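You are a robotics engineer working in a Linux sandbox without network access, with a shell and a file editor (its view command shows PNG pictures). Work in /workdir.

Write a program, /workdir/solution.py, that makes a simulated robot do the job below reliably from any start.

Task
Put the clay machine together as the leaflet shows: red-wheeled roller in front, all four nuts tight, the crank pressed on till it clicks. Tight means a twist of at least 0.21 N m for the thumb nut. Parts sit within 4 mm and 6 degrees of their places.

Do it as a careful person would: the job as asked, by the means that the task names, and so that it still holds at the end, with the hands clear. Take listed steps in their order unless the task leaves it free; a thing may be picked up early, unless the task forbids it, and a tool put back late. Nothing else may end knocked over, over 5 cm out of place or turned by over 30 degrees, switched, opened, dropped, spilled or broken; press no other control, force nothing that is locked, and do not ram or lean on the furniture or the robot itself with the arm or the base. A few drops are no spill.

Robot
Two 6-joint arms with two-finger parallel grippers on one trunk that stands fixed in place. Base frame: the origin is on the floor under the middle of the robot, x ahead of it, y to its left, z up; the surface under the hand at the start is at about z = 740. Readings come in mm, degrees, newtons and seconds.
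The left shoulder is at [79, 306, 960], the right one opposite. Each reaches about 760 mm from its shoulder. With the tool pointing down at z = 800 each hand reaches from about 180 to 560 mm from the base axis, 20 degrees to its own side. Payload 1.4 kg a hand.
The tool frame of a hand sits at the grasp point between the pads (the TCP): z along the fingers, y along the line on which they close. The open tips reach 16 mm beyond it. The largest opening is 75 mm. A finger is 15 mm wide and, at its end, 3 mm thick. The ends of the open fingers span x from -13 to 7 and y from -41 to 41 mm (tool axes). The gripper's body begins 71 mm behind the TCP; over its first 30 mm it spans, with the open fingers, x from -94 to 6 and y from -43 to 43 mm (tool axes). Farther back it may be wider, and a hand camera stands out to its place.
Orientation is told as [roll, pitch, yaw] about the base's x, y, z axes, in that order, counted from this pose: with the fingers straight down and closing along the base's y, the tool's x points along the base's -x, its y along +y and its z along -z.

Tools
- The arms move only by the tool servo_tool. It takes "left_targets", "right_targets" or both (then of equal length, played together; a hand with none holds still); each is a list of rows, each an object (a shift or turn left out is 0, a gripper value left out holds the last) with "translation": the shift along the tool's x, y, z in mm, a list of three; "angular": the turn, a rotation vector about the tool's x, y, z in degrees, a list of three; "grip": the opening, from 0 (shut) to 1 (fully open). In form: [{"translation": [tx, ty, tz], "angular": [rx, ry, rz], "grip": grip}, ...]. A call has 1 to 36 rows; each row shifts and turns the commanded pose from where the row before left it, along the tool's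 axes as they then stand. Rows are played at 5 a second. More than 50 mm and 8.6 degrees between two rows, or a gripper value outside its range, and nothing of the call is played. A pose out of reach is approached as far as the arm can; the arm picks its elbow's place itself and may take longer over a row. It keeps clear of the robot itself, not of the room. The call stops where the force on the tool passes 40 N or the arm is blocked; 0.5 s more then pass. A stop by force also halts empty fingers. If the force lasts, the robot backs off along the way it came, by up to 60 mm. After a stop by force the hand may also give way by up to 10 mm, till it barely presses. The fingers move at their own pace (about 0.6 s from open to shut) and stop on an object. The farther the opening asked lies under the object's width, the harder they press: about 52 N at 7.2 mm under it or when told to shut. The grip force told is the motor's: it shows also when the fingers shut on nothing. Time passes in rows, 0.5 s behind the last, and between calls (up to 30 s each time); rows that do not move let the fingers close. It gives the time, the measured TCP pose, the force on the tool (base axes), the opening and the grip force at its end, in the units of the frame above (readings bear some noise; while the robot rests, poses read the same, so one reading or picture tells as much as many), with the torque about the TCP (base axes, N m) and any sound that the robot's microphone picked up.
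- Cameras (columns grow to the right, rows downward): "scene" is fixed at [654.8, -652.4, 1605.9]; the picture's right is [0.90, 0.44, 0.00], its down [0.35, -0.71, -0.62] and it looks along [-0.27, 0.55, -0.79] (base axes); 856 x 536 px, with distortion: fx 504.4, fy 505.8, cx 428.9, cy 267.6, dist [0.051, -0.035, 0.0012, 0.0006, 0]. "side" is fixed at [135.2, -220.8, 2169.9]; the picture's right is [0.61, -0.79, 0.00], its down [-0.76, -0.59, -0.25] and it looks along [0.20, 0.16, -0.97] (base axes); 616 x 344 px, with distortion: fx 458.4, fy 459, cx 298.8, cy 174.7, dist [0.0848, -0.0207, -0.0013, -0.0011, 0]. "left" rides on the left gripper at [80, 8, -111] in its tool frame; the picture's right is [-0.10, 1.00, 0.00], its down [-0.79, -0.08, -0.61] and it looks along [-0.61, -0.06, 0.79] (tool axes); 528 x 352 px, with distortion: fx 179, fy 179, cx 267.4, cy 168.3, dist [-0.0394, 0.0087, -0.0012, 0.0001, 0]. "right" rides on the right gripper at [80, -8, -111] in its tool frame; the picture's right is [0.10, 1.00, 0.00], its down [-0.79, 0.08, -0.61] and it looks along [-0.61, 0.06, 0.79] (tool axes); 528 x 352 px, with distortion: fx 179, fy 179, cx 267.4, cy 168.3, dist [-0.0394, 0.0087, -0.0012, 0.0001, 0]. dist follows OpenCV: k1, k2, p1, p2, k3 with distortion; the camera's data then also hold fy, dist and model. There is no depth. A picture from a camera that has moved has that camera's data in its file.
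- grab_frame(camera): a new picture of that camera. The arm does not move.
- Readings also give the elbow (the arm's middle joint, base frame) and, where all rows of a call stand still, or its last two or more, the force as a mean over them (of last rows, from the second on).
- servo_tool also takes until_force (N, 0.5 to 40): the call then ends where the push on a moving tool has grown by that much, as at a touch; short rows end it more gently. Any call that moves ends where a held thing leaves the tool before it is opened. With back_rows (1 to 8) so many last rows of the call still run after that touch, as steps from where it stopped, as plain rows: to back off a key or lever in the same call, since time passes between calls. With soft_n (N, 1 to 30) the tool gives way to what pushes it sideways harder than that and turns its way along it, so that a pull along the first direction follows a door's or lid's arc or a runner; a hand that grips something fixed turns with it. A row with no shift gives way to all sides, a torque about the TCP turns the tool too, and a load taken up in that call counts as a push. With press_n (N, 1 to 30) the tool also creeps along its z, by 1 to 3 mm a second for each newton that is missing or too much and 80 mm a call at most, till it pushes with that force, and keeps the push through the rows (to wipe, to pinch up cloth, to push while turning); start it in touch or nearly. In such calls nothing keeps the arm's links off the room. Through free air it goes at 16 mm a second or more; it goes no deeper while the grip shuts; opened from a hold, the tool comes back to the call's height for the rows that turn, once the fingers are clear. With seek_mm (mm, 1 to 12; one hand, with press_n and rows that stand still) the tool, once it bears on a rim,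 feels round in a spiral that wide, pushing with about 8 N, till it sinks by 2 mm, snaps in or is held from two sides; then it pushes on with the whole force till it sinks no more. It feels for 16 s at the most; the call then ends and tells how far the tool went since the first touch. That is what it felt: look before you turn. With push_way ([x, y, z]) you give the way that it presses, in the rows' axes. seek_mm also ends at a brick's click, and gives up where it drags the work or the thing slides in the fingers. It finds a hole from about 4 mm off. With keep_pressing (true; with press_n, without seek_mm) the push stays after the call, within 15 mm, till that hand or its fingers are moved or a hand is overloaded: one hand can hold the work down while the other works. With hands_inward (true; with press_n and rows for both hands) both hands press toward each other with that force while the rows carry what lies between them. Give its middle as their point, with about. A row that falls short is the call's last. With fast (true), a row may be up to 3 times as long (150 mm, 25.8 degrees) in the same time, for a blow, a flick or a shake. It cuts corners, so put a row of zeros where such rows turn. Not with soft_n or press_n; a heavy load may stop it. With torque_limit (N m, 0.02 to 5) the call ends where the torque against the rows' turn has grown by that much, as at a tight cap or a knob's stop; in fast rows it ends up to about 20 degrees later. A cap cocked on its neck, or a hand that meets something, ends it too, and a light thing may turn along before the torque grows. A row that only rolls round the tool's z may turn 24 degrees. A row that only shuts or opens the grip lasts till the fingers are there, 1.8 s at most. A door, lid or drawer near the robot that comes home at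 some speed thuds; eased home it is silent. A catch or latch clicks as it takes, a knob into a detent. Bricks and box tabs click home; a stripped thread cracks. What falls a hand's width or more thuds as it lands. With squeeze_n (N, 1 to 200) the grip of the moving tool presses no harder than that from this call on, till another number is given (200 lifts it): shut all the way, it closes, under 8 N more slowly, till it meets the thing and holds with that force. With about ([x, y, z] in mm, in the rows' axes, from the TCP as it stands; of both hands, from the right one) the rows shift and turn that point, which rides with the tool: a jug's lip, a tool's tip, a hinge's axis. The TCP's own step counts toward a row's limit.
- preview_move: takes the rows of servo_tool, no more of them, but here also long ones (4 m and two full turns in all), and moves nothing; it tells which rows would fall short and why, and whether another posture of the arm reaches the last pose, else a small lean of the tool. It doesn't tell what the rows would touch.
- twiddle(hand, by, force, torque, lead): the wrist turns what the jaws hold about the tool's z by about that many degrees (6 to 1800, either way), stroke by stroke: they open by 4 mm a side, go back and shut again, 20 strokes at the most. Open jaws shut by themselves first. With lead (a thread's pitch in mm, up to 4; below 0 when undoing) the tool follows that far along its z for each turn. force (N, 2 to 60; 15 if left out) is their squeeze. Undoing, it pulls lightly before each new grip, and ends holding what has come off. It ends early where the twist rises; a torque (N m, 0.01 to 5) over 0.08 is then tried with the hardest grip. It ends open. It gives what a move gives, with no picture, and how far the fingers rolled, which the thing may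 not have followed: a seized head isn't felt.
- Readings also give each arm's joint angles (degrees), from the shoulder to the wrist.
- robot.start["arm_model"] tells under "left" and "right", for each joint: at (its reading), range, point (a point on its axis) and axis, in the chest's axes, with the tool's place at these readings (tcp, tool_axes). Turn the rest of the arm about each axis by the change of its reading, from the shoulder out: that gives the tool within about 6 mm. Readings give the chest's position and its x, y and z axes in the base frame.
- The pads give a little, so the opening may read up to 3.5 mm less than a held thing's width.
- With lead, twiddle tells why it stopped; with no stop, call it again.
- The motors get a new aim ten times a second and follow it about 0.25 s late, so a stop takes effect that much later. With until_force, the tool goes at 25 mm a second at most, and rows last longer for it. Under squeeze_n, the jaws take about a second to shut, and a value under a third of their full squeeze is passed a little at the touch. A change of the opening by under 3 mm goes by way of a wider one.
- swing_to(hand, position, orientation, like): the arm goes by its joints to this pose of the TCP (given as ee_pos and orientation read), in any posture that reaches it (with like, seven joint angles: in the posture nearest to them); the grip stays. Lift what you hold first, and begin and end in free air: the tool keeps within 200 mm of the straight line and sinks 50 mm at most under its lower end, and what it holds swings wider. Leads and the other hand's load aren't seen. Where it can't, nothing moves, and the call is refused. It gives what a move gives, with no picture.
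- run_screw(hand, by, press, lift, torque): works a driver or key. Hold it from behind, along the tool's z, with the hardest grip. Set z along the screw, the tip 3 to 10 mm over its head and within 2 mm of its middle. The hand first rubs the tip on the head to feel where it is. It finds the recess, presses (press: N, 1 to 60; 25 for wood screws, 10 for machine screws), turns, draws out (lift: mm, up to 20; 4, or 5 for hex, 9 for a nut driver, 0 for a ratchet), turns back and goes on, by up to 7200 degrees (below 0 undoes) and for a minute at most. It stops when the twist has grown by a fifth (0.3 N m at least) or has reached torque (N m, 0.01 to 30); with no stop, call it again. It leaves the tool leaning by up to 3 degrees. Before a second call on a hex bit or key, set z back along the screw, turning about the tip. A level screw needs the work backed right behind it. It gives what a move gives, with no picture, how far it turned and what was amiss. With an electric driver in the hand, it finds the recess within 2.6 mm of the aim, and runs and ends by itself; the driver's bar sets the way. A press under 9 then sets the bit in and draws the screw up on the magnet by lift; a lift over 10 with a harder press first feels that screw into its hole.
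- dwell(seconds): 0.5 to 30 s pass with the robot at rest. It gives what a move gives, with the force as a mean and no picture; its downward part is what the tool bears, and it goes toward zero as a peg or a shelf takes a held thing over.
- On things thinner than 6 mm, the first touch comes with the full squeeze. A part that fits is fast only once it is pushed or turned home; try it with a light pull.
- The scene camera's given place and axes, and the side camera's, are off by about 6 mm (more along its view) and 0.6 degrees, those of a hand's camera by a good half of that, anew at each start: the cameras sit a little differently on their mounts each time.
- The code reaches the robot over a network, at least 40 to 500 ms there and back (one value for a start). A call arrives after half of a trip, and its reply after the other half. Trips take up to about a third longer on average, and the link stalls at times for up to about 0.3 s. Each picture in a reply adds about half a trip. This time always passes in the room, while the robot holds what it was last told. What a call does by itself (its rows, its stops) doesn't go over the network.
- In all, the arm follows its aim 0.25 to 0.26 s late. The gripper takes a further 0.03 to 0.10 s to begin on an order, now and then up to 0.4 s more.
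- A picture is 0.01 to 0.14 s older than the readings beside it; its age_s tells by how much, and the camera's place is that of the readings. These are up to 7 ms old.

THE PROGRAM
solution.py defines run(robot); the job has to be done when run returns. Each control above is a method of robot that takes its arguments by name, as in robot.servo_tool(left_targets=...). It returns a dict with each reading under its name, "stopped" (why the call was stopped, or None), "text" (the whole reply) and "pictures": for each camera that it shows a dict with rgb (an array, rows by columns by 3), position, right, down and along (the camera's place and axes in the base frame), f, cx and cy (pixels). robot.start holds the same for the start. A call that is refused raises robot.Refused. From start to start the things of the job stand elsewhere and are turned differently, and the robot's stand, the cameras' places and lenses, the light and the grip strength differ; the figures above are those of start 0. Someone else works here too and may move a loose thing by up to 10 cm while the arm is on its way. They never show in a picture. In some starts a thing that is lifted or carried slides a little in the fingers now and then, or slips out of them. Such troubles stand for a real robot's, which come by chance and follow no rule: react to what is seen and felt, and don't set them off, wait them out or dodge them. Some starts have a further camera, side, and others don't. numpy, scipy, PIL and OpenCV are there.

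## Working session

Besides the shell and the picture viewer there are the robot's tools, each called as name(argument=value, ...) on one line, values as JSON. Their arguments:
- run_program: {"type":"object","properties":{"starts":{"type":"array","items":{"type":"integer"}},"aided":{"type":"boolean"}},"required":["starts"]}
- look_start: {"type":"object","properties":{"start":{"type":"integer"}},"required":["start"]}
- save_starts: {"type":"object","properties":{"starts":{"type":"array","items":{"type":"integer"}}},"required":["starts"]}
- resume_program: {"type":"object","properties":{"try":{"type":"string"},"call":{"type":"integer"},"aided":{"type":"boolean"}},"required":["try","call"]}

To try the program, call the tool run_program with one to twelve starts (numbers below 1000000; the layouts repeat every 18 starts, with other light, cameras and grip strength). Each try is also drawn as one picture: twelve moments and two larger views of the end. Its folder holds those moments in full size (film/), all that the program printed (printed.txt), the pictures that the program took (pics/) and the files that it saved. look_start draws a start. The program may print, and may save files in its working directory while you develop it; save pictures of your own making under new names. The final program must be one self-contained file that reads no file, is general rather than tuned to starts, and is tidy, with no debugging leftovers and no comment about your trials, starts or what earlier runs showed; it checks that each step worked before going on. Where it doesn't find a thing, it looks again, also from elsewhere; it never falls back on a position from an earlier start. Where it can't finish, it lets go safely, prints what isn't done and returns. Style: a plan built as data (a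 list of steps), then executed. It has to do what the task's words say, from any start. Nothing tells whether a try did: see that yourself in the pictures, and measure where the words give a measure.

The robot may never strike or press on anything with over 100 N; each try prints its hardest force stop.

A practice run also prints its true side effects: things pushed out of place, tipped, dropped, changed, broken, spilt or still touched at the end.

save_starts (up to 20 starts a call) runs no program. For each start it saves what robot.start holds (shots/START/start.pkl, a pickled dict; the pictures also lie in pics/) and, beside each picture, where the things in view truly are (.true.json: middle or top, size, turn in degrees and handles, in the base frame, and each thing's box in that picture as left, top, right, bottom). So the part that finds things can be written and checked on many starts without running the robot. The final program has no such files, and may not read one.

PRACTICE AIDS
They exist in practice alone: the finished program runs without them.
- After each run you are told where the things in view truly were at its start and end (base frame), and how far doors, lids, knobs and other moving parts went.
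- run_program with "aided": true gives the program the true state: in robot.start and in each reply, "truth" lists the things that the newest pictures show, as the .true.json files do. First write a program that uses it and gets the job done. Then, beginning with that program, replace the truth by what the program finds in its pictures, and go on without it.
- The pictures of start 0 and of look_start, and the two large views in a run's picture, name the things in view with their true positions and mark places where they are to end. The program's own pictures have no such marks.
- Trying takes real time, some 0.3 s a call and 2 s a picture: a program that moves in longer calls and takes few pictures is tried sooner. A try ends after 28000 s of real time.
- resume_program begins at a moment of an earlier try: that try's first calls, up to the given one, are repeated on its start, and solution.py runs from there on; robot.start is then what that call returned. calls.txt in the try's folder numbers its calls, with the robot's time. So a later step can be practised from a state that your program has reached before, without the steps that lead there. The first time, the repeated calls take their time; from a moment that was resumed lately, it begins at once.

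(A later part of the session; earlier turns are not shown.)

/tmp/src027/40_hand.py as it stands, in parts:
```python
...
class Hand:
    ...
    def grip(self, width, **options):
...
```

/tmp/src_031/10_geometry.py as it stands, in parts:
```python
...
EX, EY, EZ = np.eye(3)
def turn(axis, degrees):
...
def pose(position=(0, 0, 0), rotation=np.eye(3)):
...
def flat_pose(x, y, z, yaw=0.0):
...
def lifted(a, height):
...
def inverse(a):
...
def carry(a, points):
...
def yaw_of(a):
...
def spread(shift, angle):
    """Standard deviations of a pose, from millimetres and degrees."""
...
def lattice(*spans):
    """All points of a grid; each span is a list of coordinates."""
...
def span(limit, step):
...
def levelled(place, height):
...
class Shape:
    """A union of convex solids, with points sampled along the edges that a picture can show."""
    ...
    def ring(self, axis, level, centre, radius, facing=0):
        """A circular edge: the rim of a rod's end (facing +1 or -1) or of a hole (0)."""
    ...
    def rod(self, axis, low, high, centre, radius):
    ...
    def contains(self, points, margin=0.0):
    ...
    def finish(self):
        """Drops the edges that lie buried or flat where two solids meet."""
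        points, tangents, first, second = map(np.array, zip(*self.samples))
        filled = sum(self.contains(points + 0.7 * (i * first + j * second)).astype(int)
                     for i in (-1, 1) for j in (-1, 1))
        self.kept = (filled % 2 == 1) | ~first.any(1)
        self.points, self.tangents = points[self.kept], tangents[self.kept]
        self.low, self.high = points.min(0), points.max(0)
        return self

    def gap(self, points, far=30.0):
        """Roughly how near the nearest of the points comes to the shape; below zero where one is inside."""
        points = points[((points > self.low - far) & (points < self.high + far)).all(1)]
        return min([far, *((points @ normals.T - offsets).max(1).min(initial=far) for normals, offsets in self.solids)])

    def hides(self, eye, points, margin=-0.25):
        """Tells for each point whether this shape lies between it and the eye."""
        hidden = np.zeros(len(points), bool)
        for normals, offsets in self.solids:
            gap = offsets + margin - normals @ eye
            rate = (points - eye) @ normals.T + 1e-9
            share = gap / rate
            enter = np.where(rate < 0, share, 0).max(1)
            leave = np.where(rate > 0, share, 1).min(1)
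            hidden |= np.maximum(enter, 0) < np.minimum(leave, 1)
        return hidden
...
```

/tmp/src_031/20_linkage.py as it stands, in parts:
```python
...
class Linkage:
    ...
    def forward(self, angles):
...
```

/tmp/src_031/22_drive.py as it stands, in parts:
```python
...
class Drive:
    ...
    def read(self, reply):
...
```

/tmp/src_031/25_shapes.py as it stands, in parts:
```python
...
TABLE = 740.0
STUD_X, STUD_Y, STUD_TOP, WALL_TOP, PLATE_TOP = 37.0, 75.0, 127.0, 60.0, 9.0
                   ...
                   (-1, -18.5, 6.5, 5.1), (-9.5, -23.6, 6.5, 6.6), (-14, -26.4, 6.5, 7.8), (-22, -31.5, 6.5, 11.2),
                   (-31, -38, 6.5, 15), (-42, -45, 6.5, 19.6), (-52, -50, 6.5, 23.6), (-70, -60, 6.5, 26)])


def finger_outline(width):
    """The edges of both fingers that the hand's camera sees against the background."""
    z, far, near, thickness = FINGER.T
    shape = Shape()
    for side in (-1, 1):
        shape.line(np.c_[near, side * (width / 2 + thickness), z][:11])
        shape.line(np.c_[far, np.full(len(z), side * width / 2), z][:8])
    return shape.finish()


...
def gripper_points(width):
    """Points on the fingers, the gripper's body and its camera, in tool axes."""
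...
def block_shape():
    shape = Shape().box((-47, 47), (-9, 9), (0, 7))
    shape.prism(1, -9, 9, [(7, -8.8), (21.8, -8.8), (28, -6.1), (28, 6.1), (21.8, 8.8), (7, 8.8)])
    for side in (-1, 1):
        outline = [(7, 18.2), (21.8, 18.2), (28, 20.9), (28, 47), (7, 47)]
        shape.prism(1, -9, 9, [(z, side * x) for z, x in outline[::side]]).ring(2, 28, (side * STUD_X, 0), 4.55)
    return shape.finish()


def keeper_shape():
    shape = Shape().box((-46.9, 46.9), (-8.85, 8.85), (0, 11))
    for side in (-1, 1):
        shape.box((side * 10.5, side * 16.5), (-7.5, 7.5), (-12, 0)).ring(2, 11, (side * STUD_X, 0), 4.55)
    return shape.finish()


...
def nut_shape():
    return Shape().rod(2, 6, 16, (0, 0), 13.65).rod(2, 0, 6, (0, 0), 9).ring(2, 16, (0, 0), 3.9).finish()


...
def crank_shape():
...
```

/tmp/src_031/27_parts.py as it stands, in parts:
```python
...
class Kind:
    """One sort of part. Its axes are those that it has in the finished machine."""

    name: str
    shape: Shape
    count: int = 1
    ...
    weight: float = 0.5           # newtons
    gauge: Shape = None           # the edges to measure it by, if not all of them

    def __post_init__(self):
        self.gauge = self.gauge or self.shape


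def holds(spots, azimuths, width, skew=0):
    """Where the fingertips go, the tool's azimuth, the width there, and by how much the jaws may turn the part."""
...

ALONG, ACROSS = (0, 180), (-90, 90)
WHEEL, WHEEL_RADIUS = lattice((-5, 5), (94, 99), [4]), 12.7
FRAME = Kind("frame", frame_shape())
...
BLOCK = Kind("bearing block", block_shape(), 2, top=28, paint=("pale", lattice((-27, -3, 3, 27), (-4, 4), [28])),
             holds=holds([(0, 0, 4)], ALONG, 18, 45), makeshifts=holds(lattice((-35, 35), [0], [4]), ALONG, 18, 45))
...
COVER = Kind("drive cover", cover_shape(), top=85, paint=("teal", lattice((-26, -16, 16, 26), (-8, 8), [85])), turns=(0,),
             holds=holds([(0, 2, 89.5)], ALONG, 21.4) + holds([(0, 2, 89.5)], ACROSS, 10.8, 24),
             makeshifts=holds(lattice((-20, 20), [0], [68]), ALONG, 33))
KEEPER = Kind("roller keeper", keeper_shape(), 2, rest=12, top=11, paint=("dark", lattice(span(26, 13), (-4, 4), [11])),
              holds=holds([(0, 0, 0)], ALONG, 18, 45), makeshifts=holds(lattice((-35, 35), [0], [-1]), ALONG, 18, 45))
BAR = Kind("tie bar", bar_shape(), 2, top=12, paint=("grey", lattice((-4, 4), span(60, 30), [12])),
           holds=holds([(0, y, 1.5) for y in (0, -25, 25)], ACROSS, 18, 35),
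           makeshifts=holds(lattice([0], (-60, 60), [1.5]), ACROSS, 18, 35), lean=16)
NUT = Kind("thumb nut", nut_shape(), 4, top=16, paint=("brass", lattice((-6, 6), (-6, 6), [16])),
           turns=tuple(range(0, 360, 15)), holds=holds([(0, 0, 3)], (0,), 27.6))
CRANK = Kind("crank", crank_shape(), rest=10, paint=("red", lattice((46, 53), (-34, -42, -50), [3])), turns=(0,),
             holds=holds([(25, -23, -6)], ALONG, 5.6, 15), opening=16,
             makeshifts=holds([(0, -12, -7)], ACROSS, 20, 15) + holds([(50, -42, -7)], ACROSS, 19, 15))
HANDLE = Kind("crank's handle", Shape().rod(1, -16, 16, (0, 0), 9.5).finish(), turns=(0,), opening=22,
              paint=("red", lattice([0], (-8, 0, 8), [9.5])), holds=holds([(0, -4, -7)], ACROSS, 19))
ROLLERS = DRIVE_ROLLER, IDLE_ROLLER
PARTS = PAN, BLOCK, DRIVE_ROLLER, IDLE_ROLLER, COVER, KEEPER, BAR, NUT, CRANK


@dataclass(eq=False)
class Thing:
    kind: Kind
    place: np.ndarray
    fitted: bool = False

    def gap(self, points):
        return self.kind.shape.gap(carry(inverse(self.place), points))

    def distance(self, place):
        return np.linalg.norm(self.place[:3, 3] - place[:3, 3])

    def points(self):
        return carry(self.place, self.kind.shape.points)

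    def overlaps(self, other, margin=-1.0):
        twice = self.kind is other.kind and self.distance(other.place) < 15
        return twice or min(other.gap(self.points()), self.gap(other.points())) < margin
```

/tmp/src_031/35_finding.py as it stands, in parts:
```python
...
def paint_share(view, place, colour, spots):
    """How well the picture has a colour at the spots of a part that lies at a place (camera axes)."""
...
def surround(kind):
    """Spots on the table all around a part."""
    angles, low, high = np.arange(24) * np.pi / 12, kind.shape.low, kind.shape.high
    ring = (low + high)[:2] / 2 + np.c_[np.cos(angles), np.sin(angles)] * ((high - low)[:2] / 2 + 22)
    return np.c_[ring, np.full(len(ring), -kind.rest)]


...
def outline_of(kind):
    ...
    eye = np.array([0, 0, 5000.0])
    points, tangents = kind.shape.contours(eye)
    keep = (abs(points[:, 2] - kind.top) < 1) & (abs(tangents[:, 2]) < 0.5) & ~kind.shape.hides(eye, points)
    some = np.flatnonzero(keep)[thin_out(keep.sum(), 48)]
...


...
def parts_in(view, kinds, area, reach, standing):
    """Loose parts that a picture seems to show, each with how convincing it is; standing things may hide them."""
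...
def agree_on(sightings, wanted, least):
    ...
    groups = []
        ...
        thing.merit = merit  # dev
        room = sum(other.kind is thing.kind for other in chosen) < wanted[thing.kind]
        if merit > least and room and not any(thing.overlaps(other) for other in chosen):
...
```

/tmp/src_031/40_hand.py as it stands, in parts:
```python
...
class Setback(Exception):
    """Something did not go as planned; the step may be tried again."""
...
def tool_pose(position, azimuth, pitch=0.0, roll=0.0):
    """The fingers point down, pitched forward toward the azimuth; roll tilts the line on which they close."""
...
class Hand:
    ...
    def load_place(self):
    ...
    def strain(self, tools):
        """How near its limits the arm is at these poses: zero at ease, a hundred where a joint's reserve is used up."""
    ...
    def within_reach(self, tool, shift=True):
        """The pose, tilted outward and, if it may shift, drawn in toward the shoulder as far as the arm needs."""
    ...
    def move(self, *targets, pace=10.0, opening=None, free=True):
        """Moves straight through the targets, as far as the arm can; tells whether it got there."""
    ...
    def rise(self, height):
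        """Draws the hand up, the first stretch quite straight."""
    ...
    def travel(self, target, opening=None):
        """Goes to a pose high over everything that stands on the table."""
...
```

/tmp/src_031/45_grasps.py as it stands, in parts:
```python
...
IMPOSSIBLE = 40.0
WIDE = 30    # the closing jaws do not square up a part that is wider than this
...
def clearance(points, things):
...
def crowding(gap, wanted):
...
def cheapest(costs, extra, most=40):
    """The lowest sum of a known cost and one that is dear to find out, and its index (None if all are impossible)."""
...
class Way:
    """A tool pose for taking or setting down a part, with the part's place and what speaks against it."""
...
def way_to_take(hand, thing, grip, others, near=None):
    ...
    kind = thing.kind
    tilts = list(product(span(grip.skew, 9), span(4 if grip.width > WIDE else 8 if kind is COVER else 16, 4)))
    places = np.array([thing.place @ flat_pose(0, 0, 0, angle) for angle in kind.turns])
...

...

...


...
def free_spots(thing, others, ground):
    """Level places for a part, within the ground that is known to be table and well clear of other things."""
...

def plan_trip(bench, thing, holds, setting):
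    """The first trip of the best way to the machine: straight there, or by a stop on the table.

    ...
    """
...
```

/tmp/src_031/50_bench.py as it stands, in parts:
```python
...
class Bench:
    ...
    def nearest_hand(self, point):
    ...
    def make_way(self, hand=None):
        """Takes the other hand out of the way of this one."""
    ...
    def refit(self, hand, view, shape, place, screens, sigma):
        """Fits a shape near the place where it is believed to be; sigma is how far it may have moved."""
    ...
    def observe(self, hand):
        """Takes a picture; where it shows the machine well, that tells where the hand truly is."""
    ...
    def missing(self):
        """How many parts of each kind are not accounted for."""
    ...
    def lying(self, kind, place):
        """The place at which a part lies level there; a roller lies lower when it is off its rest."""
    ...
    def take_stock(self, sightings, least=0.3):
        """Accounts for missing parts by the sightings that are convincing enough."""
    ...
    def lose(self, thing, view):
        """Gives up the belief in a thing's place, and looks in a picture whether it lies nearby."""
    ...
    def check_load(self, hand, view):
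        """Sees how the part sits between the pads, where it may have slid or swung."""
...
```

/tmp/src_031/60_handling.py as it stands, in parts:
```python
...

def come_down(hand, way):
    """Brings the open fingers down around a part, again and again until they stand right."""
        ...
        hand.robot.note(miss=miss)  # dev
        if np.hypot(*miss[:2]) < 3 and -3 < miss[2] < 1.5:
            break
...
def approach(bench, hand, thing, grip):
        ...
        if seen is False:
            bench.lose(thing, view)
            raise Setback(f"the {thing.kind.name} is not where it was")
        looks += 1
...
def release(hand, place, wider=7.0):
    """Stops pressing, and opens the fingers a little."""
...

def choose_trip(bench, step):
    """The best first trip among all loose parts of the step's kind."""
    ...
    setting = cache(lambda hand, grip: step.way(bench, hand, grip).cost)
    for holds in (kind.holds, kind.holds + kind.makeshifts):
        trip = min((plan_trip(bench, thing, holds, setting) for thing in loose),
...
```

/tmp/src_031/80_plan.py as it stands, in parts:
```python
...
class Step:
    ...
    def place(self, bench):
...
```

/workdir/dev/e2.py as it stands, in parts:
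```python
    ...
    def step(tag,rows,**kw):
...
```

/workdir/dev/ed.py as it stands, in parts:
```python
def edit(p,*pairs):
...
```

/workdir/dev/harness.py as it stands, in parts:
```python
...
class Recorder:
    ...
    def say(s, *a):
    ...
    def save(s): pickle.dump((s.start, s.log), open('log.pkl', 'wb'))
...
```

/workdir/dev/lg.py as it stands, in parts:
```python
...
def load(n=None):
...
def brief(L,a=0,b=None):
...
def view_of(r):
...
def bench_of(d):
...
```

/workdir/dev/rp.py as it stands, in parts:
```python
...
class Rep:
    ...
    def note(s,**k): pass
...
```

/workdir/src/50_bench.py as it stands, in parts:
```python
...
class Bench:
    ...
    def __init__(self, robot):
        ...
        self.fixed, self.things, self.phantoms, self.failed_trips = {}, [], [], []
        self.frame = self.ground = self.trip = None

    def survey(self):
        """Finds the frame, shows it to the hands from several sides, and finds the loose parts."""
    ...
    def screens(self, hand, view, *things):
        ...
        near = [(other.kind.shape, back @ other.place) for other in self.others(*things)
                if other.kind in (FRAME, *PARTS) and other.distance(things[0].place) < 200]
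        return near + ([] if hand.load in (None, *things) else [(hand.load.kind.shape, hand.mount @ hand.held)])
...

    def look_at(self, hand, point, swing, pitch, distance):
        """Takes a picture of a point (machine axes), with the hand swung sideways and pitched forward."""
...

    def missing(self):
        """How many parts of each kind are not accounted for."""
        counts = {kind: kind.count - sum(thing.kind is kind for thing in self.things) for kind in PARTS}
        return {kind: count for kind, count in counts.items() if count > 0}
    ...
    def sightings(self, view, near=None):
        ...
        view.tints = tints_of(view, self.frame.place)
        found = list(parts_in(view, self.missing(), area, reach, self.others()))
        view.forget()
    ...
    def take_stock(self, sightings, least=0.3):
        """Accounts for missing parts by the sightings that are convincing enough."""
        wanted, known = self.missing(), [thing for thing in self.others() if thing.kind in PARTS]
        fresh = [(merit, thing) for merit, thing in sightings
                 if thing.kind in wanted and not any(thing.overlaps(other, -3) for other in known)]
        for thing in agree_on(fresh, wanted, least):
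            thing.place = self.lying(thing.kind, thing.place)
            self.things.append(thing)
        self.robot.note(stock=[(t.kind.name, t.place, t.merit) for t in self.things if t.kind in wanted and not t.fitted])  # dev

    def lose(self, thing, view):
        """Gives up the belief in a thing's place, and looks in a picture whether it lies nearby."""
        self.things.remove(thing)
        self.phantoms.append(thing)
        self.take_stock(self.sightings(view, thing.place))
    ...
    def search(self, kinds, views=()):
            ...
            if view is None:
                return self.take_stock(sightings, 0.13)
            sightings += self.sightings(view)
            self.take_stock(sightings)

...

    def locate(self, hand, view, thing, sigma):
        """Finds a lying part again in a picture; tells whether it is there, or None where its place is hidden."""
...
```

```bash
cd /workdir; cat > /tmp/r.py <<'E'
exec(open('/workdir/dev/lg.py').read())
d,st,L=load('031_start320'); b=bench_of(d)
r=[r for r in L if 'camera' in r and 829<r['n']<850]
print([(x['n'],x['args']['camera']) for x in r])
from PIL import Image
Image.fromarray(np.hstack([view_of(x).rgb for x in r[:2]])).save('v/a.png')
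h=b.hands[1]; print(h.linkage.limits, h.linkage.points[0])
for name,fn in dict(roll73=lambda az,p:turn(EZ,az)@turn(EX,73)@turn(EY,-p)*[-1,1,-1],rollm73=lambda az,p:turn(EZ,az)@turn(EX,-73)@turn(EY,-p)*[-1,1,-1],pm40=lambda az,p:turn(EZ,az)@turn(EY,40)*[-1,1,-1]).items():
  for p in ((0,20,40) if name!='pm40' else (0,)):
    print(name,'pitch',p)
    for dist in (250,300,350,400,450,500,550,600,700):
        azs=np.arange(-180,180,15)
        s=h.strain(np.array([pose(h.linkage.points[0]*[1,1,0]+[dist,0,TABLE+22],fn(az,p)) for az in azs]))
        print('  ',dist,' '.join('%d:%.1f'%(a,x) for a,x in zip(azs,s) if x<5))
E
python /tmp/r.py
```

```text
[(835, 'right'), (842, 'right'), (847, 'left')]
[[-148.  173.]
 [ -88.  118.]
 [   2.  175.]
 [ -88.   88.]
 [   2.  178.]
 [-118.  118.]] [  59.94 -300.01  919.2 ]
roll73 pitch 0
   250 -180:0.3 -30:0.0 -15:0.0 0:0.0 165:0.9
   300 -180:1.6 -45:1.9 -30:0.1 -15:0.0 0:0.1
   350 -45:0.7 -30:0.1 -15:0.0
   400 -45:0.0 -30:0.0 -15:0.0
   450 -60:0.3 -45:0.0 -30:0.0 -15:0.1
   500 -75:2.3 -60:0.0 -45:0.0 -30:0.0
   550 -120:0.0 -105:1.2 -90:0.8 -75:0.0 -60:0.0 -45:0.0 -30:0.0
   600 -120:0.0 -105:0.0 -90:0.0 -75:0.0 -60:0.0 -45:0.0
   700 -135:1.7 -120:0.0 -105:0.0 -90:0.0 -75:0.0
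roll73 pitch 20
   250 -165:1.0 -15:0.8 0:0.0 15:0.0 30:1.3
   300 -15:0.6 0:0.0 15:0.0
   350 -30:1.6 -15:0.1 0:0.1 15:0.0
   400 -30:0.2 -15:0.0 0:0.3 15:1.7
   450 -30:0.0 -15:0.0 0:0.3
   500 -105:1.3 -45:0.1 -30:0.0 -15:0.0 0:0.3
   550 -105:0.0 -90:1.1 -75:1.7 -60:0.2 -45:0.0 -30:0.0 -15:0.0
   600 -120:3.4 -105:0.0 -90:0.0 -75:0.0 -60:0.0 -45:0.0 -30:0.0 -15:0.0
   700 -120:1.6 -105:0.0 -90:0.0 -75:0.0 -60:0.0 -45:0.4
roll73 pitch 40
   250 -150:3.2 0:2.9 15:0.1 30:0.0 45:1.3
   300 0:1.9 15:0.8 30:0.0
   350 0:0.4 15:1.1 30:0.0
   400 0:0.0 15:1.1 30:0.2
   450 -15:1.4 0:0.0 15:0.8 30:1.8
   500 -90:1.3 -15:0.0 0:0.0 15:0.6
   550 -90:0.0 -75:3.3 -30:0.1 -15:0.0 0:0.0 15:0.4
   600 -105:1.4 -90:0.0 -75:0.0 -60:0.1 -45:0.0 -30:0.0 -15:0.0 0:0.0
   700 -90:0.0 -75:0.0 -60:0.0 -45:0.0 -30:0.0
rollm73 pitch 0
   250 -180:1.5 -165:0.0 0:0.3 15:0.0 30:0.0 45:1.5
   300 -165:2.0 15:0.0 30:0.0 45:1.1
   350 15:0.0 30:0.1 45:0.3
   400 15:0.0 30:0.1 45:0.0 60:2.3
   450 15:0.1 30:0.0 45:0.0 60:0.0
   500 30:0.0 45:0.0 60:0.0 75:1.4 135:1.9
   550 30:0.0 45:0.0 60:0.0 75:0.0 90:0.6 105:1.2 120:0.0 135:1.4
   600 45:0.0 60:0.0 75:0.0 90:0.0 105:0.0 120:0.0 135:1.1
   700 75:0.0 90:0.0 105:0.0 120:0.0 135:0.7
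rollm73 pitch 20
   250 -180:1.5 -15:0.0 0:0.0 15:0.1
   300 -15:0.5 0:0.0 15:0.3 30:3.8
   350 0:0.0 15:0.2 30:1.0
   400 0:0.2 15:0.0 30:0.1
   450 0:0.3 15:0.0 30:0.0
   500 0:0.5 15:0.0 30:0.0 45:0.0 105:2.2 120:1.7
   550 15:0.0 30:0.0 45:0.0 60:0.1 75:1.5 90:1.2 105:0.0 120:1.1
   600 15:0.3 30:0.0 45:0.0 60:0.0 75:0.0 90:0.0 105:0.0 120:0.7
   700 45:1.1 60:0.0 75:0.0 90:0.0 105:0.0 120:0.4
rollm73 pitch 40
   250 -30:0.0 -15:0.0 0:1.4
   300 -30:0.1 -15:0.4 0:1.6
   350 -30:1.2 -15:1.0 0:0.5
   400 -15:1.2 0:0.0
   450 -15:1.1 0:0.0 15:0.4
   500 -15:0.9 0:0.0 15:0.0 90:2.7 105:1.1
   550 -15:0.8 0:0.0 15:0.0 30:0.0 90:0.0 105:0.4
   600 0:0.0 15:0.0 30:0.0 45:0.0 60:0.1 75:0.0 90:0.0 105:0.1
   700 30:0.1 45:0.0 60:0.0 75:0.0 90:0.0 105:1.3
pm40 pitch 0
   250 -105:0.7 -90:0.0 -75:0.0 -60:0.0 -45:0.0 -30:0.0 -15:0.0 0:0.0 15:0.0 30:0.0 45:0.0 60:0.0 75:0.0 90:0.0 105:0.3 120:1.8
   300 -120:1.1 -105:0.0 -90:0.0 -75:0.0 -60:0.0 -45:0.0 -30:0.3 -15:2.0 30:0.9 45:0.0 60:0.0 75:0.0 90:0.0 105:0.0 120:0.6
   350 -120:0.1 -105:0.0 -90:0.0 -75:0.0 -60:0.0 -45:2.2 60:0.0 75:0.0 90:0.0 105:0.0 120:0.0
   400 -120:0.0 -105:0.0 -90:0.0 -75:0.0 75:0.0 90:0.0 105:0.0 120:0.0
   450 -120:0.1 -105:0.0 -90:0.0 -75:4.3 90:0.0 105:0.0 120:0.0
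   500 -120:0.6 -105:0.0 -90:1.4 105:0.0 120:0.0
   550 -120:1.3 -105:0.6 120:0.1
   600 -120:2.2 120:1.9
   700 
```

View /workdir/v/a.png

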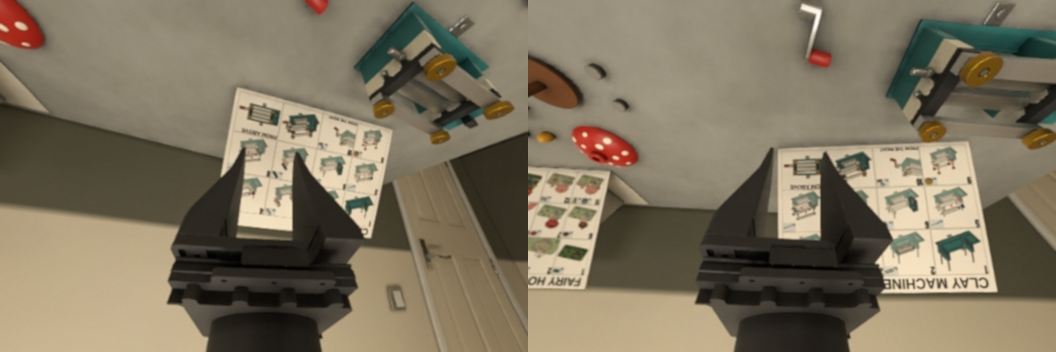

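```bash
cd /workdir; python dev/tch.py 031_start306 927 977; echo; python dev/tch.py 031_start320 667 741; python - <<'E'
exec(open('/workdir/dev/lg.py').read())
d,st,L=load('031_start306'); brief(L,935,951)
for r in L[935:952]:
    print(r['n'],[(t['centre'],t['yaw']) for t in r.get('truth',[]) if t['name'] in('crank','drive roller')], r.get('load',[0]*5)[4])
d,st,L=load('031_start320'); print([(r['n'],[(x[0],x[1][:2,3].round(),round(x[2],2)) for x in r['stock']]) for r in L[649:720] if 'stock' in r]); print([t['centre'] for t in L[660]['truth'] if t['name']=='thumb nut'],[t['centre'] for t in L[672]['truth'] if t['name']=='thumb nut'])
E
```

```text
 939 0.47/87 fr 0.54 err [1.7 1.5 7. ] yaw 0.6 true 0.0 tilt 90; (-2.2 -4.7 -8.6)-0.7 
 955 0.49/86 fr 0.53 err [1.3 2.1 7.9] yaw -29.2 true -30.0 tilt 90; 
 972 0.50/99 fr 0.53 err [ 1.8 -0.2 -0.6] yaw -0.7 true 0.0 tilt 90; (-2.2 -1.4 -2.9)-0.7 (1.3 -0.6 -17.8)-0.7


 684 0.53/56 fr 0.58 err [-1.1  3.1  2.3] yaw -74.8 true -68.0 tilt 2; (6.9 -6.1 -1.8)0.2 (7.5 -8.3 -2.4)0.2 (-1.1 1.7 -4.2)-0.2 (-1.9 0.9 -5.0)-0.2 (6.6 -5.8 -1.9)0.0 (7.2 -8.1 -2.3)0.0 (0.7 0.7 2.9)0.0 
 693 0.48/55 fr 0.59 err [-1.9  2.4  2.9] yaw -74.9 true -68.0 tilt 6; (-1.4 1.5 -4.2)0.1 (-2.0 0.7 -5.0)0.1 (-1.5 1.5 -4.3)0.1 (-2.4 0.5 -4.7)0.1 (-2.0 0.9 -4.0)0.0 (-2.4 0.9 -5.2)0.0 (0.9 -3.7 2.9)-0.1 
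 702 0.45/56 fr 0.58 err [-2.3  2.9  1.4] yaw -75.0 true -67.0 tilt 5; (-1.2 -0.8 2.4)-0.0 (2.5 -3.7 3.2)-0.0 (-1.8 1.2 -4.4)0.1 (-2.2 0.3 -5.0)0.1 (3.0 -4.2 3.1)-0.1 
 709 0.56/54 fr 0.58 err [-1.7  2.9  2.4] yaw -75.0 true -67.0 tilt 5; 
 714 0.39/54 fr 0.47 err [-2.6  2.2  2.7] yaw -74.7 true -67.0 tilt 5; 
 731 0.45/56 fr 0.59 err [-0.6  2.2  1.3] yaw -75.0 true -65.0 tilt 2; (4.8 -4.1 2.2)-0.0 (3.7 -1.2 1.4)0.2 (-1.1 1.0 -6.5)-0.0
936 take crank r 13 t3040.9 [603.1, -334.5, 790.1] [ -2.3  66.2  45.3  51.3 100.4  23.7] 4.5 [9.6, 0.2, -2.0] 
937 set crank r 0 t3042.2 [602.8, -334.3, 789.3] [ -2.3  66.3  45.3  51.3 100.4  23.7] 4.5 [1.3, -0.3, -0.7] 
938 set crank r 25 t3048.2 [563.4, -259.4, 814.1] [ 5.1 50.7 69.6 40.1 92.3  3.1] 4.5 [-4.6, -0.2, -1.6] 
939 set crank pic right [  0.54 920.  ] (0, 0, 0) ('crank', np.float64(0.4745815519870076), 87)
940 set crank r 16 t3054.4 [562.2, -233.2, 820.2] [ 9.2 39.2 93.4 13.2 96.6  6.5] 4.5 [-0.9, 0.5, -1.1] 
941 set crank r 5 t3056.4 [560.1, -224.6, 817.6] [10.2 39.2 94.3 12.1 96.6  7. ] 4.5 [4.9, 0.0, 0.9] 
942 set crank r 5 t3058.4 [560.2, -222.1, 817.8] [10.3 39.2 94.1 12.2 96.2  7.2] 4.5 [-6.0, -6.7, -3.4] 
943 set crank r 5 t3060.5 [560.4, -220.3, 818.0] [10.4 39.2 94.  12.2 96.   7.2] 4.5 [-7.5, -11.4, -3.0] 
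944 set crank r 5 t3062.5 [560.0, -218.9, 818.4] [10.5 39.2 94.  12.2 95.8  7.3] 4.5 [-2.3, -15.4, -3.1] 
945 set crank r 5 t3064.5 [559.7, -216.9, 817.9] [10.6 39.3 94.  12.3 95.6  7.3] 4.4 [-9.1, -19.3, -1.1] 
946 set crank r 5 t3066.5 [560.0, -215.2, 818.7] [10.7 39.2 93.9 12.3 95.3  7.4] 4.4 [-2.5, -21.2, -3.5] 
947 set crank r 5 t3068.5 [559.7, -213.3, 818.1] [10.8 39.2 93.9 12.2 94.9  7.4] 4.4 [-5.6, -26.9, -1.3] 
948 set crank r 5 t3071.0 [559.7, -220.3, 817.1] [10.1 39.3 94.  12.5 95.1  6.8] 4.2 [0.3, -1.7, 0.2] stopped in row 5 (right hand): the arm was blocked (hand on something outside); the commanded pose is now the measured one
949 set crank r 0 t3072.2 [559.7, -223.5, 817.0] [ 9.9 39.3 94.  12.6 95.5  6.7] 4.2 [-1.0, -1.7, -0.9] 
950 set crank r 5 t3074.2 [556.2, -265.0, 813.1] [  7.6  39.2  95.3  12.5 102.3   5.7] 4.2 [9.0, 3.1, -3.5] 
951 set crank r 9 t3077.2 [566.7, -260.4, 818.6] [ 5.  50.  70.  39.3 92.6  3.5] 4.2 [-6.8, -0.7, -2.0] 
936 [([545.0, -114.0, 812.0], 0.0), ([601.0, -342.0, 766.0], -29.0)] 0
937 [([545.0, -114.0, 812.0], 0.0), ([601.0, -342.0, 767.0], -29.0)] 0
938 [([545.0, -114.0, 812.0], 0.0), ([565.0, -267.0, 792.0], 0.0)] 0
939 [([545.0, -114.0, 812.0], 0.0), ([565.0, -267.0, 792.0], 0.0)] [-1.53  0.1  -1.91  0.01  0.26  0.01]
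940 [([545.0, -114.0, 812.0], 0.0), ([569.0, -241.0, 800.0], -1.0)] 0
941 [([545.0, -114.0, 812.0], 0.0), ([567.0, -233.0, 797.0], 0.0)] 0
942 [([545.0, -114.0, 812.0], 0.0), ([567.0, -233.0, 797.0], 0.0)] 0
943 [([545.0, -114.0, 812.0], 0.0), ([567.0, -233.0, 797.0], 0.0)] 0
944 [([545.0, -114.0, 812.0], 0.0), ([567.0, -233.0, 797.0], 0.0)] 0
945 [([545.0, -114.0, 812.0], 0.0), ([567.0, -233.0, 797.0], 0.0)] 0
946 [([545.0, -114.0, 812.0], 0.0), ([567.0, -233.0, 797.0], 0.0)] 0
947 [([545.0, -114.0, 812.0], 0.0), ([567.0, -233.0, 797.0], 0.0)] 0
948 [([545.0, -114.0, 812.0], 0.0), ([567.0, -232.0, 797.0], 0.0)] 0
949 [([545.0, -114.0, 812.0], 0.0), ([567.0, -232.0, 797.0], 0.0)] 0
950 [([545.0, -114.0, 812.0], 0.0), ([562.0, -273.0, 792.0], -3.0)] 0
951 [([545.0, -114.0, 812.0], 0.0), ([568.0, -267.0, 796.0], 0.0)] 0
952 [([545.0, -114.0, 812.0], 0.0), ([569.0, -267.0, 796.0], 0.0)] 0
[(667, []), (718, [])]
[[473.0, 15.0, 860.0], [547.0, -135.0, 860.0], [547.0, 15.0, 860.0], [598.0, 44.0, 748.0]] [[473.0, 15.0, 860.0], [547.0, -135.0, 860.0], [547.0, 15.0, 860.0], [598.0, 44.0, 748.0]]
```

```bash
cd /workdir; cat > /tmp/t.py <<'E'
exec(open('/workdir/dev/lg.py').read())
import collections
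fin=collections.defaultdict(list); rim=collections.defaultdict(list); spr=collections.defaultdict(list)
for d in sorted(glob.glob('runs/03[01]_*')):
    st,L=pickle.load(open(d+'/log.pkl','rb')); seq=[]; tag=''
    for r in L+[dict(tag='')]:
        if r['tag']!=tag:
            k=tag.split()[-1] if tag else ''
            if seq and k in('block','keeper','bar','nut','crank'):
                fin[k].append(seq[-1]); rim[k]+=seq[:-1]
                if len(seq)>3: spr[k].append((d[-3:],round(min(seq[:-1]),1),round(max(seq[:-1]),1),round(seq[-1],1)))
            seq=[]; tag=r['tag']
        if 'touch' in r: seq.append(float(r['touch'][1][2]))
for k in fin:
    print(k,'final',np.percentile(fin[k],[0,10,50,90,97,100]),'rim',np.percentile(rim[k],[0,3,10,50,90,100])); print('    ',spr[k])
E
python /tmp/t.py
```

```text
block final [-18.13 -15.24  -9.19  -7.09  -6.62  -6.08] rim [-8.48 -7.76 -5.9   0.94  1.71  3.15]
     [('206', -1.1, 1.7, -7.4), ('316', 0.9, 1.5, -15.9)]
keeper final [-17.9  -12.53  -8.98  -7.15  -6.47   2.83] rim [-15.67 -11.37  -9.36   2.9    4.97   5.84]
     [('204', -9.8, 3.8, -7.8), ('205', 2.1, 5.8, 2.8), ('205', -14.5, 4.9, -10.8), ('205', -11.5, 4.7, -17.9), ('207', -8.6, 4.9, -8.1), ('207', -10.7, -8.6, -9.0), ('213', 1.2, 4.4, -7.0), ('215', -13.7, -4.0, -6.4), ('306', -5.3, 4.1, -14.7), ('313', -5.3, 3.0, -16.1), ('317', -7.9, 2.1, -7.9)]
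bar final [-19.85 -14.86 -10.86  -8.36  -7.38  -6.58] rim [-12.43  -9.61  -5.47   1.01   1.79   3.32]
     [('208', -9.2, 0.8, -12.0), ('208', 1.0, 1.9, -9.1), ('316', -0.2, 2.1, -7.8)]
nut final [-8.57 -7.8  -7.03 -6.36 -6.19  3.06] rim [-5.92 -5.35 -4.53  1.16  2.92  5.48]
     [('204', 1.0, 2.6, -6.7), ('205', -2.3, 5.3, -6.3), ('205', -1.8, 4.8, -7.9), ('213', -2.5, 3.7, -7.1), ('306', 0.5, 0.6, -7.5), ('310', -4.6, 1.6, -7.2), ('312', 1.0, 1.4, -6.1), ('313', -5.6, 1.8, -6.9), ('313', -1.9, 5.5, -8.2), ('313', -4.9, 0.1, -8.6), ('315', -2.5, 2.7, -6.2), ('320', -5.9, 1.8, -7.5), ('320', -5.2, 3.2, 3.1)]
crank final [-17.81 -17.26  -9.87  -7.48  -6.88  -6.83] rim [-5.8  -5.39 -3.84 -3.02 -1.89 -1.36]
     [('201', -2.4, -1.4, -8.6), ('204', -5.6, -2.6, -14.6), ('205', -2.9, -1.9, -6.8), ('206', -4.3, -2.3, -15.6), ('207', -5.0, -2.3, -17.3), ('215', -5.8, -2.3, -16.9), ('309', -5.8, -1.9, -17.4), ('319', -3.9, -2.8, -9.1)]
```

```bash
cd /workdir; cat > /tmp/e3.py <<'E'
exec(open('/workdir/dev/ed.py').read())
edit('src/10_geometry.py',
 ('''        self.low, self.high = points.min(0), points.max(0)
        return self
''','''        self.low, self.high = points.min(0), points.max(0)
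        self.middle = (self.low + self.high) / 2
        return self

    def turned(self, rotation):
        shape = Shape()
        shape.solids = [(normals @ rotation.T, offsets) for normals, offsets in self.solids]
        shape.rods = [(rotation @ a, rotation @ b, radius) for a, b, radius in self.rods]
        shape.samples = [np.array(sample) @ rotation.T for sample in self.samples]
        return shape.finish()

    def top_spots(self, count=20):
        """Some points that lie just under the faces which are seen from above."""
        grid = self.middle + lattice(*(span(half, step) for half, step in zip(self.high - self.middle, (2, 2, 0.5))))
        inside = grid[self.contains(grid, -1.2)]
        tops = inside[np.r_[np.diff(inside[:, :2], axis=0).any(1), True]]
        return tops[np.linspace(0, len(tops) - 1, count).astype(int)]
'''))
edit('src/25_shapes.py',
 ("for z, x in outline[::side]]).ring(2, 28, (side * STUD_X, 0), 4.55)","for z, x in outline[::side]])\n        shape.ring(2, 0, (side * STUD_X, 0), 4.55).ring(2, 28, (side * STUD_X, 0), 4.55)"),
 ("(-12, 0)).ring(2, 11, (side * STUD_X, 0), 4.55)","(-12, 0))\n        shape.ring(2, 0, (side * STUD_X, 0), 4.55).ring(2, 11, (side * STUD_X, 0), 4.55)"),
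 ("    return Shape().rod(2, 6, 16, (0, 0), 13.65).rod(2, 0, 6, (0, 0), 9).ring(2, 16, (0, 0), 3.9).finish()",
  "    shape = Shape().rod(2, 6, 16, (0, 0), 13.65).rod(2, 0, 6, (0, 0), 9)\n    return shape.ring(2, 0, (0, 0), 3.9).ring(2, 16, (0, 0), 3.9).finish()"))
edit('src/27_parts.py',
 ('''    gauge: Shape = None           # the edges to measure it by, if not all of them

    def __post_init__(self):
        self.gauge = self.gauge or self.shape
''','''    gauge: Shape = None           # the edges to measure it by, if not all of them
    part: "Kind" = None           # the part itself, if this is a way in which it lies after a fall
    tips: tuple = ()              # then the turns after which, let go, it comes to lie better

    def __post_init__(self):
        self.gauge, self.part = self.gauge or self.shape, self.part or self
'''),
 (("CRANK = Kind(","HANDLE = "),'''CRANK = crank_lying(1)
'''),
 ('''ALONG, ACROSS = (0, 180), (-90, 90)
''','''def crank_lying(side, part=None):
    """The crank with its arm along +x or -x; it can be pressed on whichever way up it lies."""
    return Kind("crank", crank_shape().turned(turn(EY, 90 - 90 * side)), rest=10, turns=(0,), opening=16, part=part,
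                paint=("red", lattice((46 * side, 53 * side), (-34, -42, -50), [3])),
                holds=holds([(25 * side, -23, -6)], ALONG, 5.6, 15),
                makeshifts=holds([(0, -12, -7)], ACROSS, 20, 15) + holds([(50 * side, -42, -7)], ACROSS, 19, 15))


def fallen(part, how, axis, angle, ways_to_hold, tips, turns=(0,)):
    """A part that lies turned about one of its axes; tips are further turns about that axis."""
    shape = part.shape.turned(turn(axis, angle))
    return Kind(f"{part.name} {how}", shape, rest=-shape.low[2], top=shape.high[2] - 3, turns=turns, holds=ways_to_hold,
                paint=(part.paint[0], shape.top_spots()), part=part, tips=tuple(turn(axis, tip) for tip in tips))


ALONG, ACROSS, ALL_ROUND = (0, 180), (-90, 90), tuple(range(0, 360, 15))
'''),
 ("turns=tuple(range(0, 360, 15)), holds","turns=ALL_ROUND, holds"),
 ('''BAR, NUT, CRANK
''','''BAR, NUT, CRANK
FALLEN = (
    fallen(BLOCK, "on its side", EX, 90, holds(lattice((0, -33, 33), [-14], [1]), ALONG, 28, 36), [-67]),
    fallen(BLOCK, "upside down", EX, 180, holds([(0, 0, -12)], ALONG, 18, 45), [-50, 50], (0, 180)),
    fallen(KEEPER, "on its side", EX, 90, holds(lattice((-35, 35), [-5.5], [1]), ALONG, 11, 27), [-71]),
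    fallen(KEEPER, "upside down", EX, 180, holds(lattice((-13.5, 13.5), [0], [3]), ALONG, 15, 18), [-64, 64], (0, 180)),
    fallen(BAR, "on its side", EY, 90, holds(lattice([6], (0, -25, 25), [0]), ACROSS, 12, 36), [-52, 52]),
    fallen(NUT, "leaning", EY, 52, holds([(8.7, 0, -1)], ALONG, 27.6, 9), [-52]),
    fallen(NUT, "on its edge", EY, 90, holds([(11, 0, -7)], ALONG, 27.6, 9), [-72]),
    fallen(NUT, "upside down", EY, 180, holds([(0, 0, -13.5)], (0,), 27.6), [80], ALL_ROUND),
    fallen(COVER, "on its back", EX, -90, holds([(0, 96, -8)], ACROSS, 10.8, 18), [85]),
    fallen(COVER, "on its face", EX, 90, holds([(0, -96, -4)], ACROSS, 10.8, 18), [-85]),
    fallen(COVER, "on its left side", EY, 90, holds([(96, 2, -5)], ALONG, 21.4, 9), [-85]),
    fallen(COVER, "on its right side", EY, -90, holds([(-96, 2, -5)], ALONG, 21.4, 9), [85]),
    crank_lying(-1, CRANK),
)


def ways_to_lie(part):
    return [kind for kind in PARTS + FALLEN if kind.part is part]
'''),
 ('''    fitted: bool = False
''','''    fitted: bool = False
    unsure: bool = False    # which way up it lies has yet to be seen from close by

    def middle(self):
        return carry(self.place, self.kind.shape.middle)
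'''),
 ("twice = self.kind is other.kind and self.distance(other.place) < 15","twice = self.kind.part is other.kind.part and np.linalg.norm(self.middle() - other.middle()) < 15"))
edit('src/35_finding.py',
 ("keep = (abs(points[:, 2] - kind.top) < 1) &","keep = (abs(points[:, 2] - kind.top) < (7 if kind.tips else 1)) &"),
 ("room = sum(other.kind is thing.kind for other in chosen) < wanted[thing.kind]","room = sum(other.kind.part is thing.kind.part for other in chosen) < wanted[thing.kind.part]"),
 ("    angles, low, high = np.arange(24) * np.pi / 12, kind.shape.low, kind.shape.high\n    ring = (low + high)[:2] / 2 + np.c_[np.cos(angles), np.sin(angles)] * ((high - low)[:2] / 2 + 22)",
  "    angles, middle = np.arange(24) * np.pi / 12, kind.shape.middle[:2]\n    ring = middle + np.c_[np.cos(angles), np.sin(angles)] * (kind.shape.high[:2] - middle + 22)"))
edit('src/45_grasps.py',
 ("span(4 if grip.width > WIDE else 8 if kind is COVER else 16, 4)","span(4 if grip.width > WIDE else 8 if kind is COVER or kind.tips else 16, 4)"),
 ('''def plan_trip(''','''def way_to_tip(hand, thing, grip, spots, others):
    """The best way to set a fallen part down at one of the spots, turned past its balance."""
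    kind, gripper = thing.kind, gripper_points(round(grip.width + 9))
    tipped = [pose((0, 0, -(kind.shape.points @ tip[2]).min() - kind.rest), tip) for tip in kind.tips]
    clear = [tip for tip in tipped if carry(tip @ grip.tool, gripper[gripper[:, 2] < -40])[:, 2].min() + kind.rest > 4]
    if not clear or len(spots) == 0 or kind.shape.gap(carry(grip.tool, gripper)) < 0:
        return Way()
    places = np.concatenate([spots @ tip for tip in clear])
    tools = places @ grip.tool
    handy = ((np.linalg.norm((places[:, :3, 3] - hand.linkage.points[0])[:, :2], axis=1) - 400) / 90) ** 2
    costs = np.maximum(hand.strain(tools), hand.strain(tools @ pose((0, 0, -35)))) + handy

    def crowded(index):
        return crowding(clearance(carry(tools[index], np.vstack([gripper, WRIST])), others), 20)

    cost, index = cheapest(costs + np.linalg.norm(places[:, :3, 3] - thing.place[:3, 3], axis=1) / 400, crowded, 200)
    return Way() if index is None else Way(cost, tools[index], places[index])


def plan_trip('''))
edit('src/25_shapes.py',('''def finger_outline(''','''WRIST = lattice(span(60, 20), span(60, 20), np.arange(-260, -140, 20))


def finger_outline('''),("(-70, -60, 6.5, 26)])\n\n\n","(-70, -60, 6.5, 26)])\n"))
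edit('src/50_bench.py',
 ("        self.frame = self.ground = self.trip = None\n","        self.frame = self.ground = self.trip = None\n        self.upset = set()    # the kinds of which a part may have fallen over\n"),
 ("if other.kind in (FRAME, *PARTS) and other.distance","if other.kind.part in (FRAME, *PARTS) and other.distance"),
 ("sum(thing.kind is kind for thing in self.things) for kind in PARTS}","sum(thing.kind.part is kind for thing in self.things) for kind in PARTS}"),
 ("        found = list(parts_in(view, self.missing(), area, reach, self.others()))",
  "        kinds = [kind for part in self.missing() for kind in ways_to_lie(part) if kind is part or part in self.upset]\n        found = list(parts_in(view, kinds, area, reach, self.others()))"),
 ("for thing in self.others() if thing.kind in PARTS]\n        fresh","for thing in self.others() if thing.kind.part in PARTS]\n        fresh"),
 ("if thing.kind in wanted and not any","if thing.kind.part in wanted and not any"),
 ("            thing.place = self.lying(thing.kind, thing.place)\n            self.things.append(thing)",
  "            thing.place = self.lying(thing.kind, thing.place)\n            thing.unsure = thing.kind.part in self.upset and len(ways_to_lie(thing.kind.part)) > 1\n            self.things.append(thing)"),
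 ("for t in self.things if t.kind in wanted and not t.fitted])","for t in self.things if t.kind.part in wanted and not t.fitted])"),
 ('''    def lose(self, thing, view):
        """Gives up the belief in a thing's place, and looks in a picture whether it lies nearby."""
        self.things.remove(thing)
''','''    def lose(self, thing, view, upset=True):
        """Gives up the belief in a thing's place, and looks in a picture whether it lies nearby."""
        self.upset |= {thing.kind.part} if upset else set()
        self.things.remove(thing)
'''),
 ('''                return self.take_stock(sightings, 0.13)
''','''                self.take_stock(sightings, 0.13)
                return self.upset.update(self.missing())
'''),
 ('''    def locate(self''','''    def look_closely(self, thing, swing):
        """Takes a picture of a loose part from as near as there is room; gives the hand and the picture."""
        point = carry(inverse(self.frame.place), thing.middle()) * (1, 1, 0)
        hand, least = self.nearest_hand(point), thing.kind.part.rest + thing.kind.part.shape.high[2] + 30

        def roomy(distance):
            tool = self.lookout(hand, point, swing, 15, distance)
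            return clearance(carry(tool, gripper_points(round(hand.drive.width))), self.others()) > 20

        return hand, self.look_at(hand, point, swing, 15, next(filter(roomy, np.arange(least, 200, 20)), 200))

    def examine(self, thing):
        """Sees from two sides which way up a part lies that may have fallen."""
        middle, part = thing.middle(), thing.kind.part
        guesses = [Thing(kind, flat_pose(*middle[:2], TABLE + kind.rest, yaw_of(thing.place) + yaw) @ pose(-kind.shape.middle * (1, 1, 0)))
                   for kind in ways_to_lie(part) for yaw in np.arange(0, 360 / len(kind.turns), 30 if part is NUT else 90)]
        merits = np.zeros(len(guesses))
        for swing, sigma in ((-35, spread([9, 9, 1], [1, 1, 10])), (35, spread([3, 3, 1], [1, 1, 4]))):
            hand, view = self.look_closely(thing, swing)
            screens = self.screens(hand, view, thing)
            self.robot.note(examine=(thing.kind.name, thing.place))  # dev
            for index, guess in enumerate(guesses):
                fit = self.refit(hand, view, guess.kind.shape, guess.place, screens, sigma)
                guess.place = self.lying(guess.kind, view.camera @ fit.place)
                merits[index] += (fit.score - 0.33) * fit.count * paint_share(view, fit.place, *guess.kind.paint)
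        self.robot.say("   examine", *["%s %.1f;" % (guesses[i].kind.name, merits[i]) for i in np.argsort(-merits)[:4]])  # dev
        if merits.max() < 3:
            self.lose(thing, view)
            raise Setback(f"the {part.name} is not where it seemed to be")
        best = guesses[merits.argmax()]
        thing.kind, thing.place, thing.unsure = best.kind, best.place, False

    def locate(self'''),
 (("    def look_at(","    def missing"),'''    def lookout(self, hand, point, swing, pitch, distance):
        """The pose from which a hand sees a point (machine axes), swung sideways and pitched forward."""
        point = carry(self.frame.place, point)
        toward = point - hand.linkage.points[0]
        heading = np.degrees(np.arctan2(toward[1], toward[0]))
        return hand.within_reach(tool_pose(point, heading + swing, pitch) @ pose((-15, 0, -distance)))

    def look_at(self, hand, *bearing):
        self.make_way(hand)
        hand.travel(self.lookout(hand, *bearing))
        return self.observe(hand)

'''))
edit('src/60_handling.py',
 ("            bench.lose(thing, view)\n            raise Setback(f\"the {thing.kind.name} is not where it was\")","            bench.lose(thing, view, upset=False)\n            raise Setback(f\"the {thing.kind.name} is not where it was\")"),
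 ('def come_down(hand, way):','def come_down(hand, way, within=3.0):'),
 ("np.hypot(*miss[:2]) < 3 and","np.hypot(*miss[:2]) < within and"),
 (("def choose_trip(","    for holds in"),'''def tip_over(bench, hand):
    """Sets a fallen part down past its balance, and draws the fingers out from under it."""
    thing, others = hand.load, bench.others()
    bench.robot.tag = "tip"  # dev
    way = way_to_tip(hand, thing, replace(hand.grip, tool=inverse(hand.held)), free_spots(thing, others, bench.ground), others)
    if way.tool is None:
        raise Setback(f"the {thing.kind.name} cannot be turned as planned")
    hand.travel(hand.within_reach(lifted(way.tool, 35)))
    bench.check_load(hand, bench.observe(hand))
    hand.move(lifted(way.place, -7) @ inverse(hand.held), pace=4, free=False)
    bench.robot.note(tipped=(way.place, hand.load_place()))  # dev
    release(hand, flat_pose(0, 0, 0) @ levelled(hand.load_place(), 0), 9)
    hand.move(hand.tool() @ pose((0, 0, -35)), pace=4, free=False)
    hand.rise(70)


def choose_trip(bench, step):
    """The best first trip among all loose parts of the step's kind; one that has fallen over comes first."""
    kind, seat = step.kind, step.place(bench)
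    loose = [thing for thing in bench.things if thing.kind.part is kind and not thing.fitted]
    if not loose:
        raise Setback(f"no {kind.name} is to be seen")
    for thing in loose:
        if thing.unsure:
            bench.examine(thing)
        if thing.kind.tips:
            others = bench.others(thing)
            spots = free_spots(thing, others, bench.ground)
            trip = plan_trip(bench, thing, thing.kind.holds, lambda hand, grip: way_to_tip(hand, thing, grip, spots, others).cost)
            if trip.cost < IMPOSSIBLE:
                return trip
    setting = cache(lambda hand, grip: step.way(bench, hand, grip).cost)
'''),
)
E
python /tmp/e3.py; sed -n '/^def choose_trip/,/^# ---/p' src/60_handling.py
```

```text
def choose_trip(bench, step):
    """The best first trip among all loose parts of the step's kind; one that has fallen over comes first."""
    kind, seat = step.kind, step.place(bench)
    loose = [thing for thing in bench.things if thing.kind.part is kind and not thing.fitted]
    if not loose:
        raise Setback(f"no {kind.name} is to be seen")
    for thing in loose:
        if thing.unsure:
            bench.examine(thing)
        if thing.kind.tips:
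            others = bench.others(thing)
            spots = free_spots(thing, others, bench.ground)
            trip = plan_trip(bench, thing, thing.kind.holds, lambda hand, grip: way_to_tip(hand, thing, grip, spots, others).cost)
            if trip.cost < IMPOSSIBLE:
                return trip
    setting = cache(lambda hand, grip: step.way(bench, hand, grip).cost)
    for holds in (kind.holds, kind.holds + kind.makeshifts):
        trip = min((plan_trip(bench, thing, holds, setting) for thing in loose),
                   key=lambda trip: trip.cost + trip.thing.distance(seat) / 1000)
        if trip.cost < 7 or not kind.makeshifts:
            break
    if trip.cost > IMPOSSIBLE:
        bench.look_afresh()
        raise Setback(f"no hand can bring the {kind.name} to its place")
    return trip


def fetch(bench, step):
    """Gets a part into a hand that can fit it, if need be by way of the table; gives the hand and how it goes on."""
    for _ in range(4):
        bench.search([step.kind])
        trip = bench.trip = choose_trip(bench, step)
        bench.robot.say(step.name, trip.hand.side, "cost %.1f" % trip.cost, "az", trip.grip.azimuth, "pitch", trip.grip.pitch, trip.grip.spot, None if trip.spot is None else six(trip.spot))  # dev
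        take(bench, trip)
        if trip.spot is None:
            trip.hand.grip = replace(trip.grip, tool=inverse(trip.hand.held))
            way = step.way(bench, trip.hand, trip.hand.grip)
            if way.tool is None:
                break
            bench.robot.tag = "set " + step.kind.name  # dev
            return trip.hand, way
        lay_down(bench, trip.hand, trip.spot)
    raise Setback(f"the {step.kind.name} cannot be brought to its place as planned")


# ---------------------------------------------------------------- fitting parts into the machine
```

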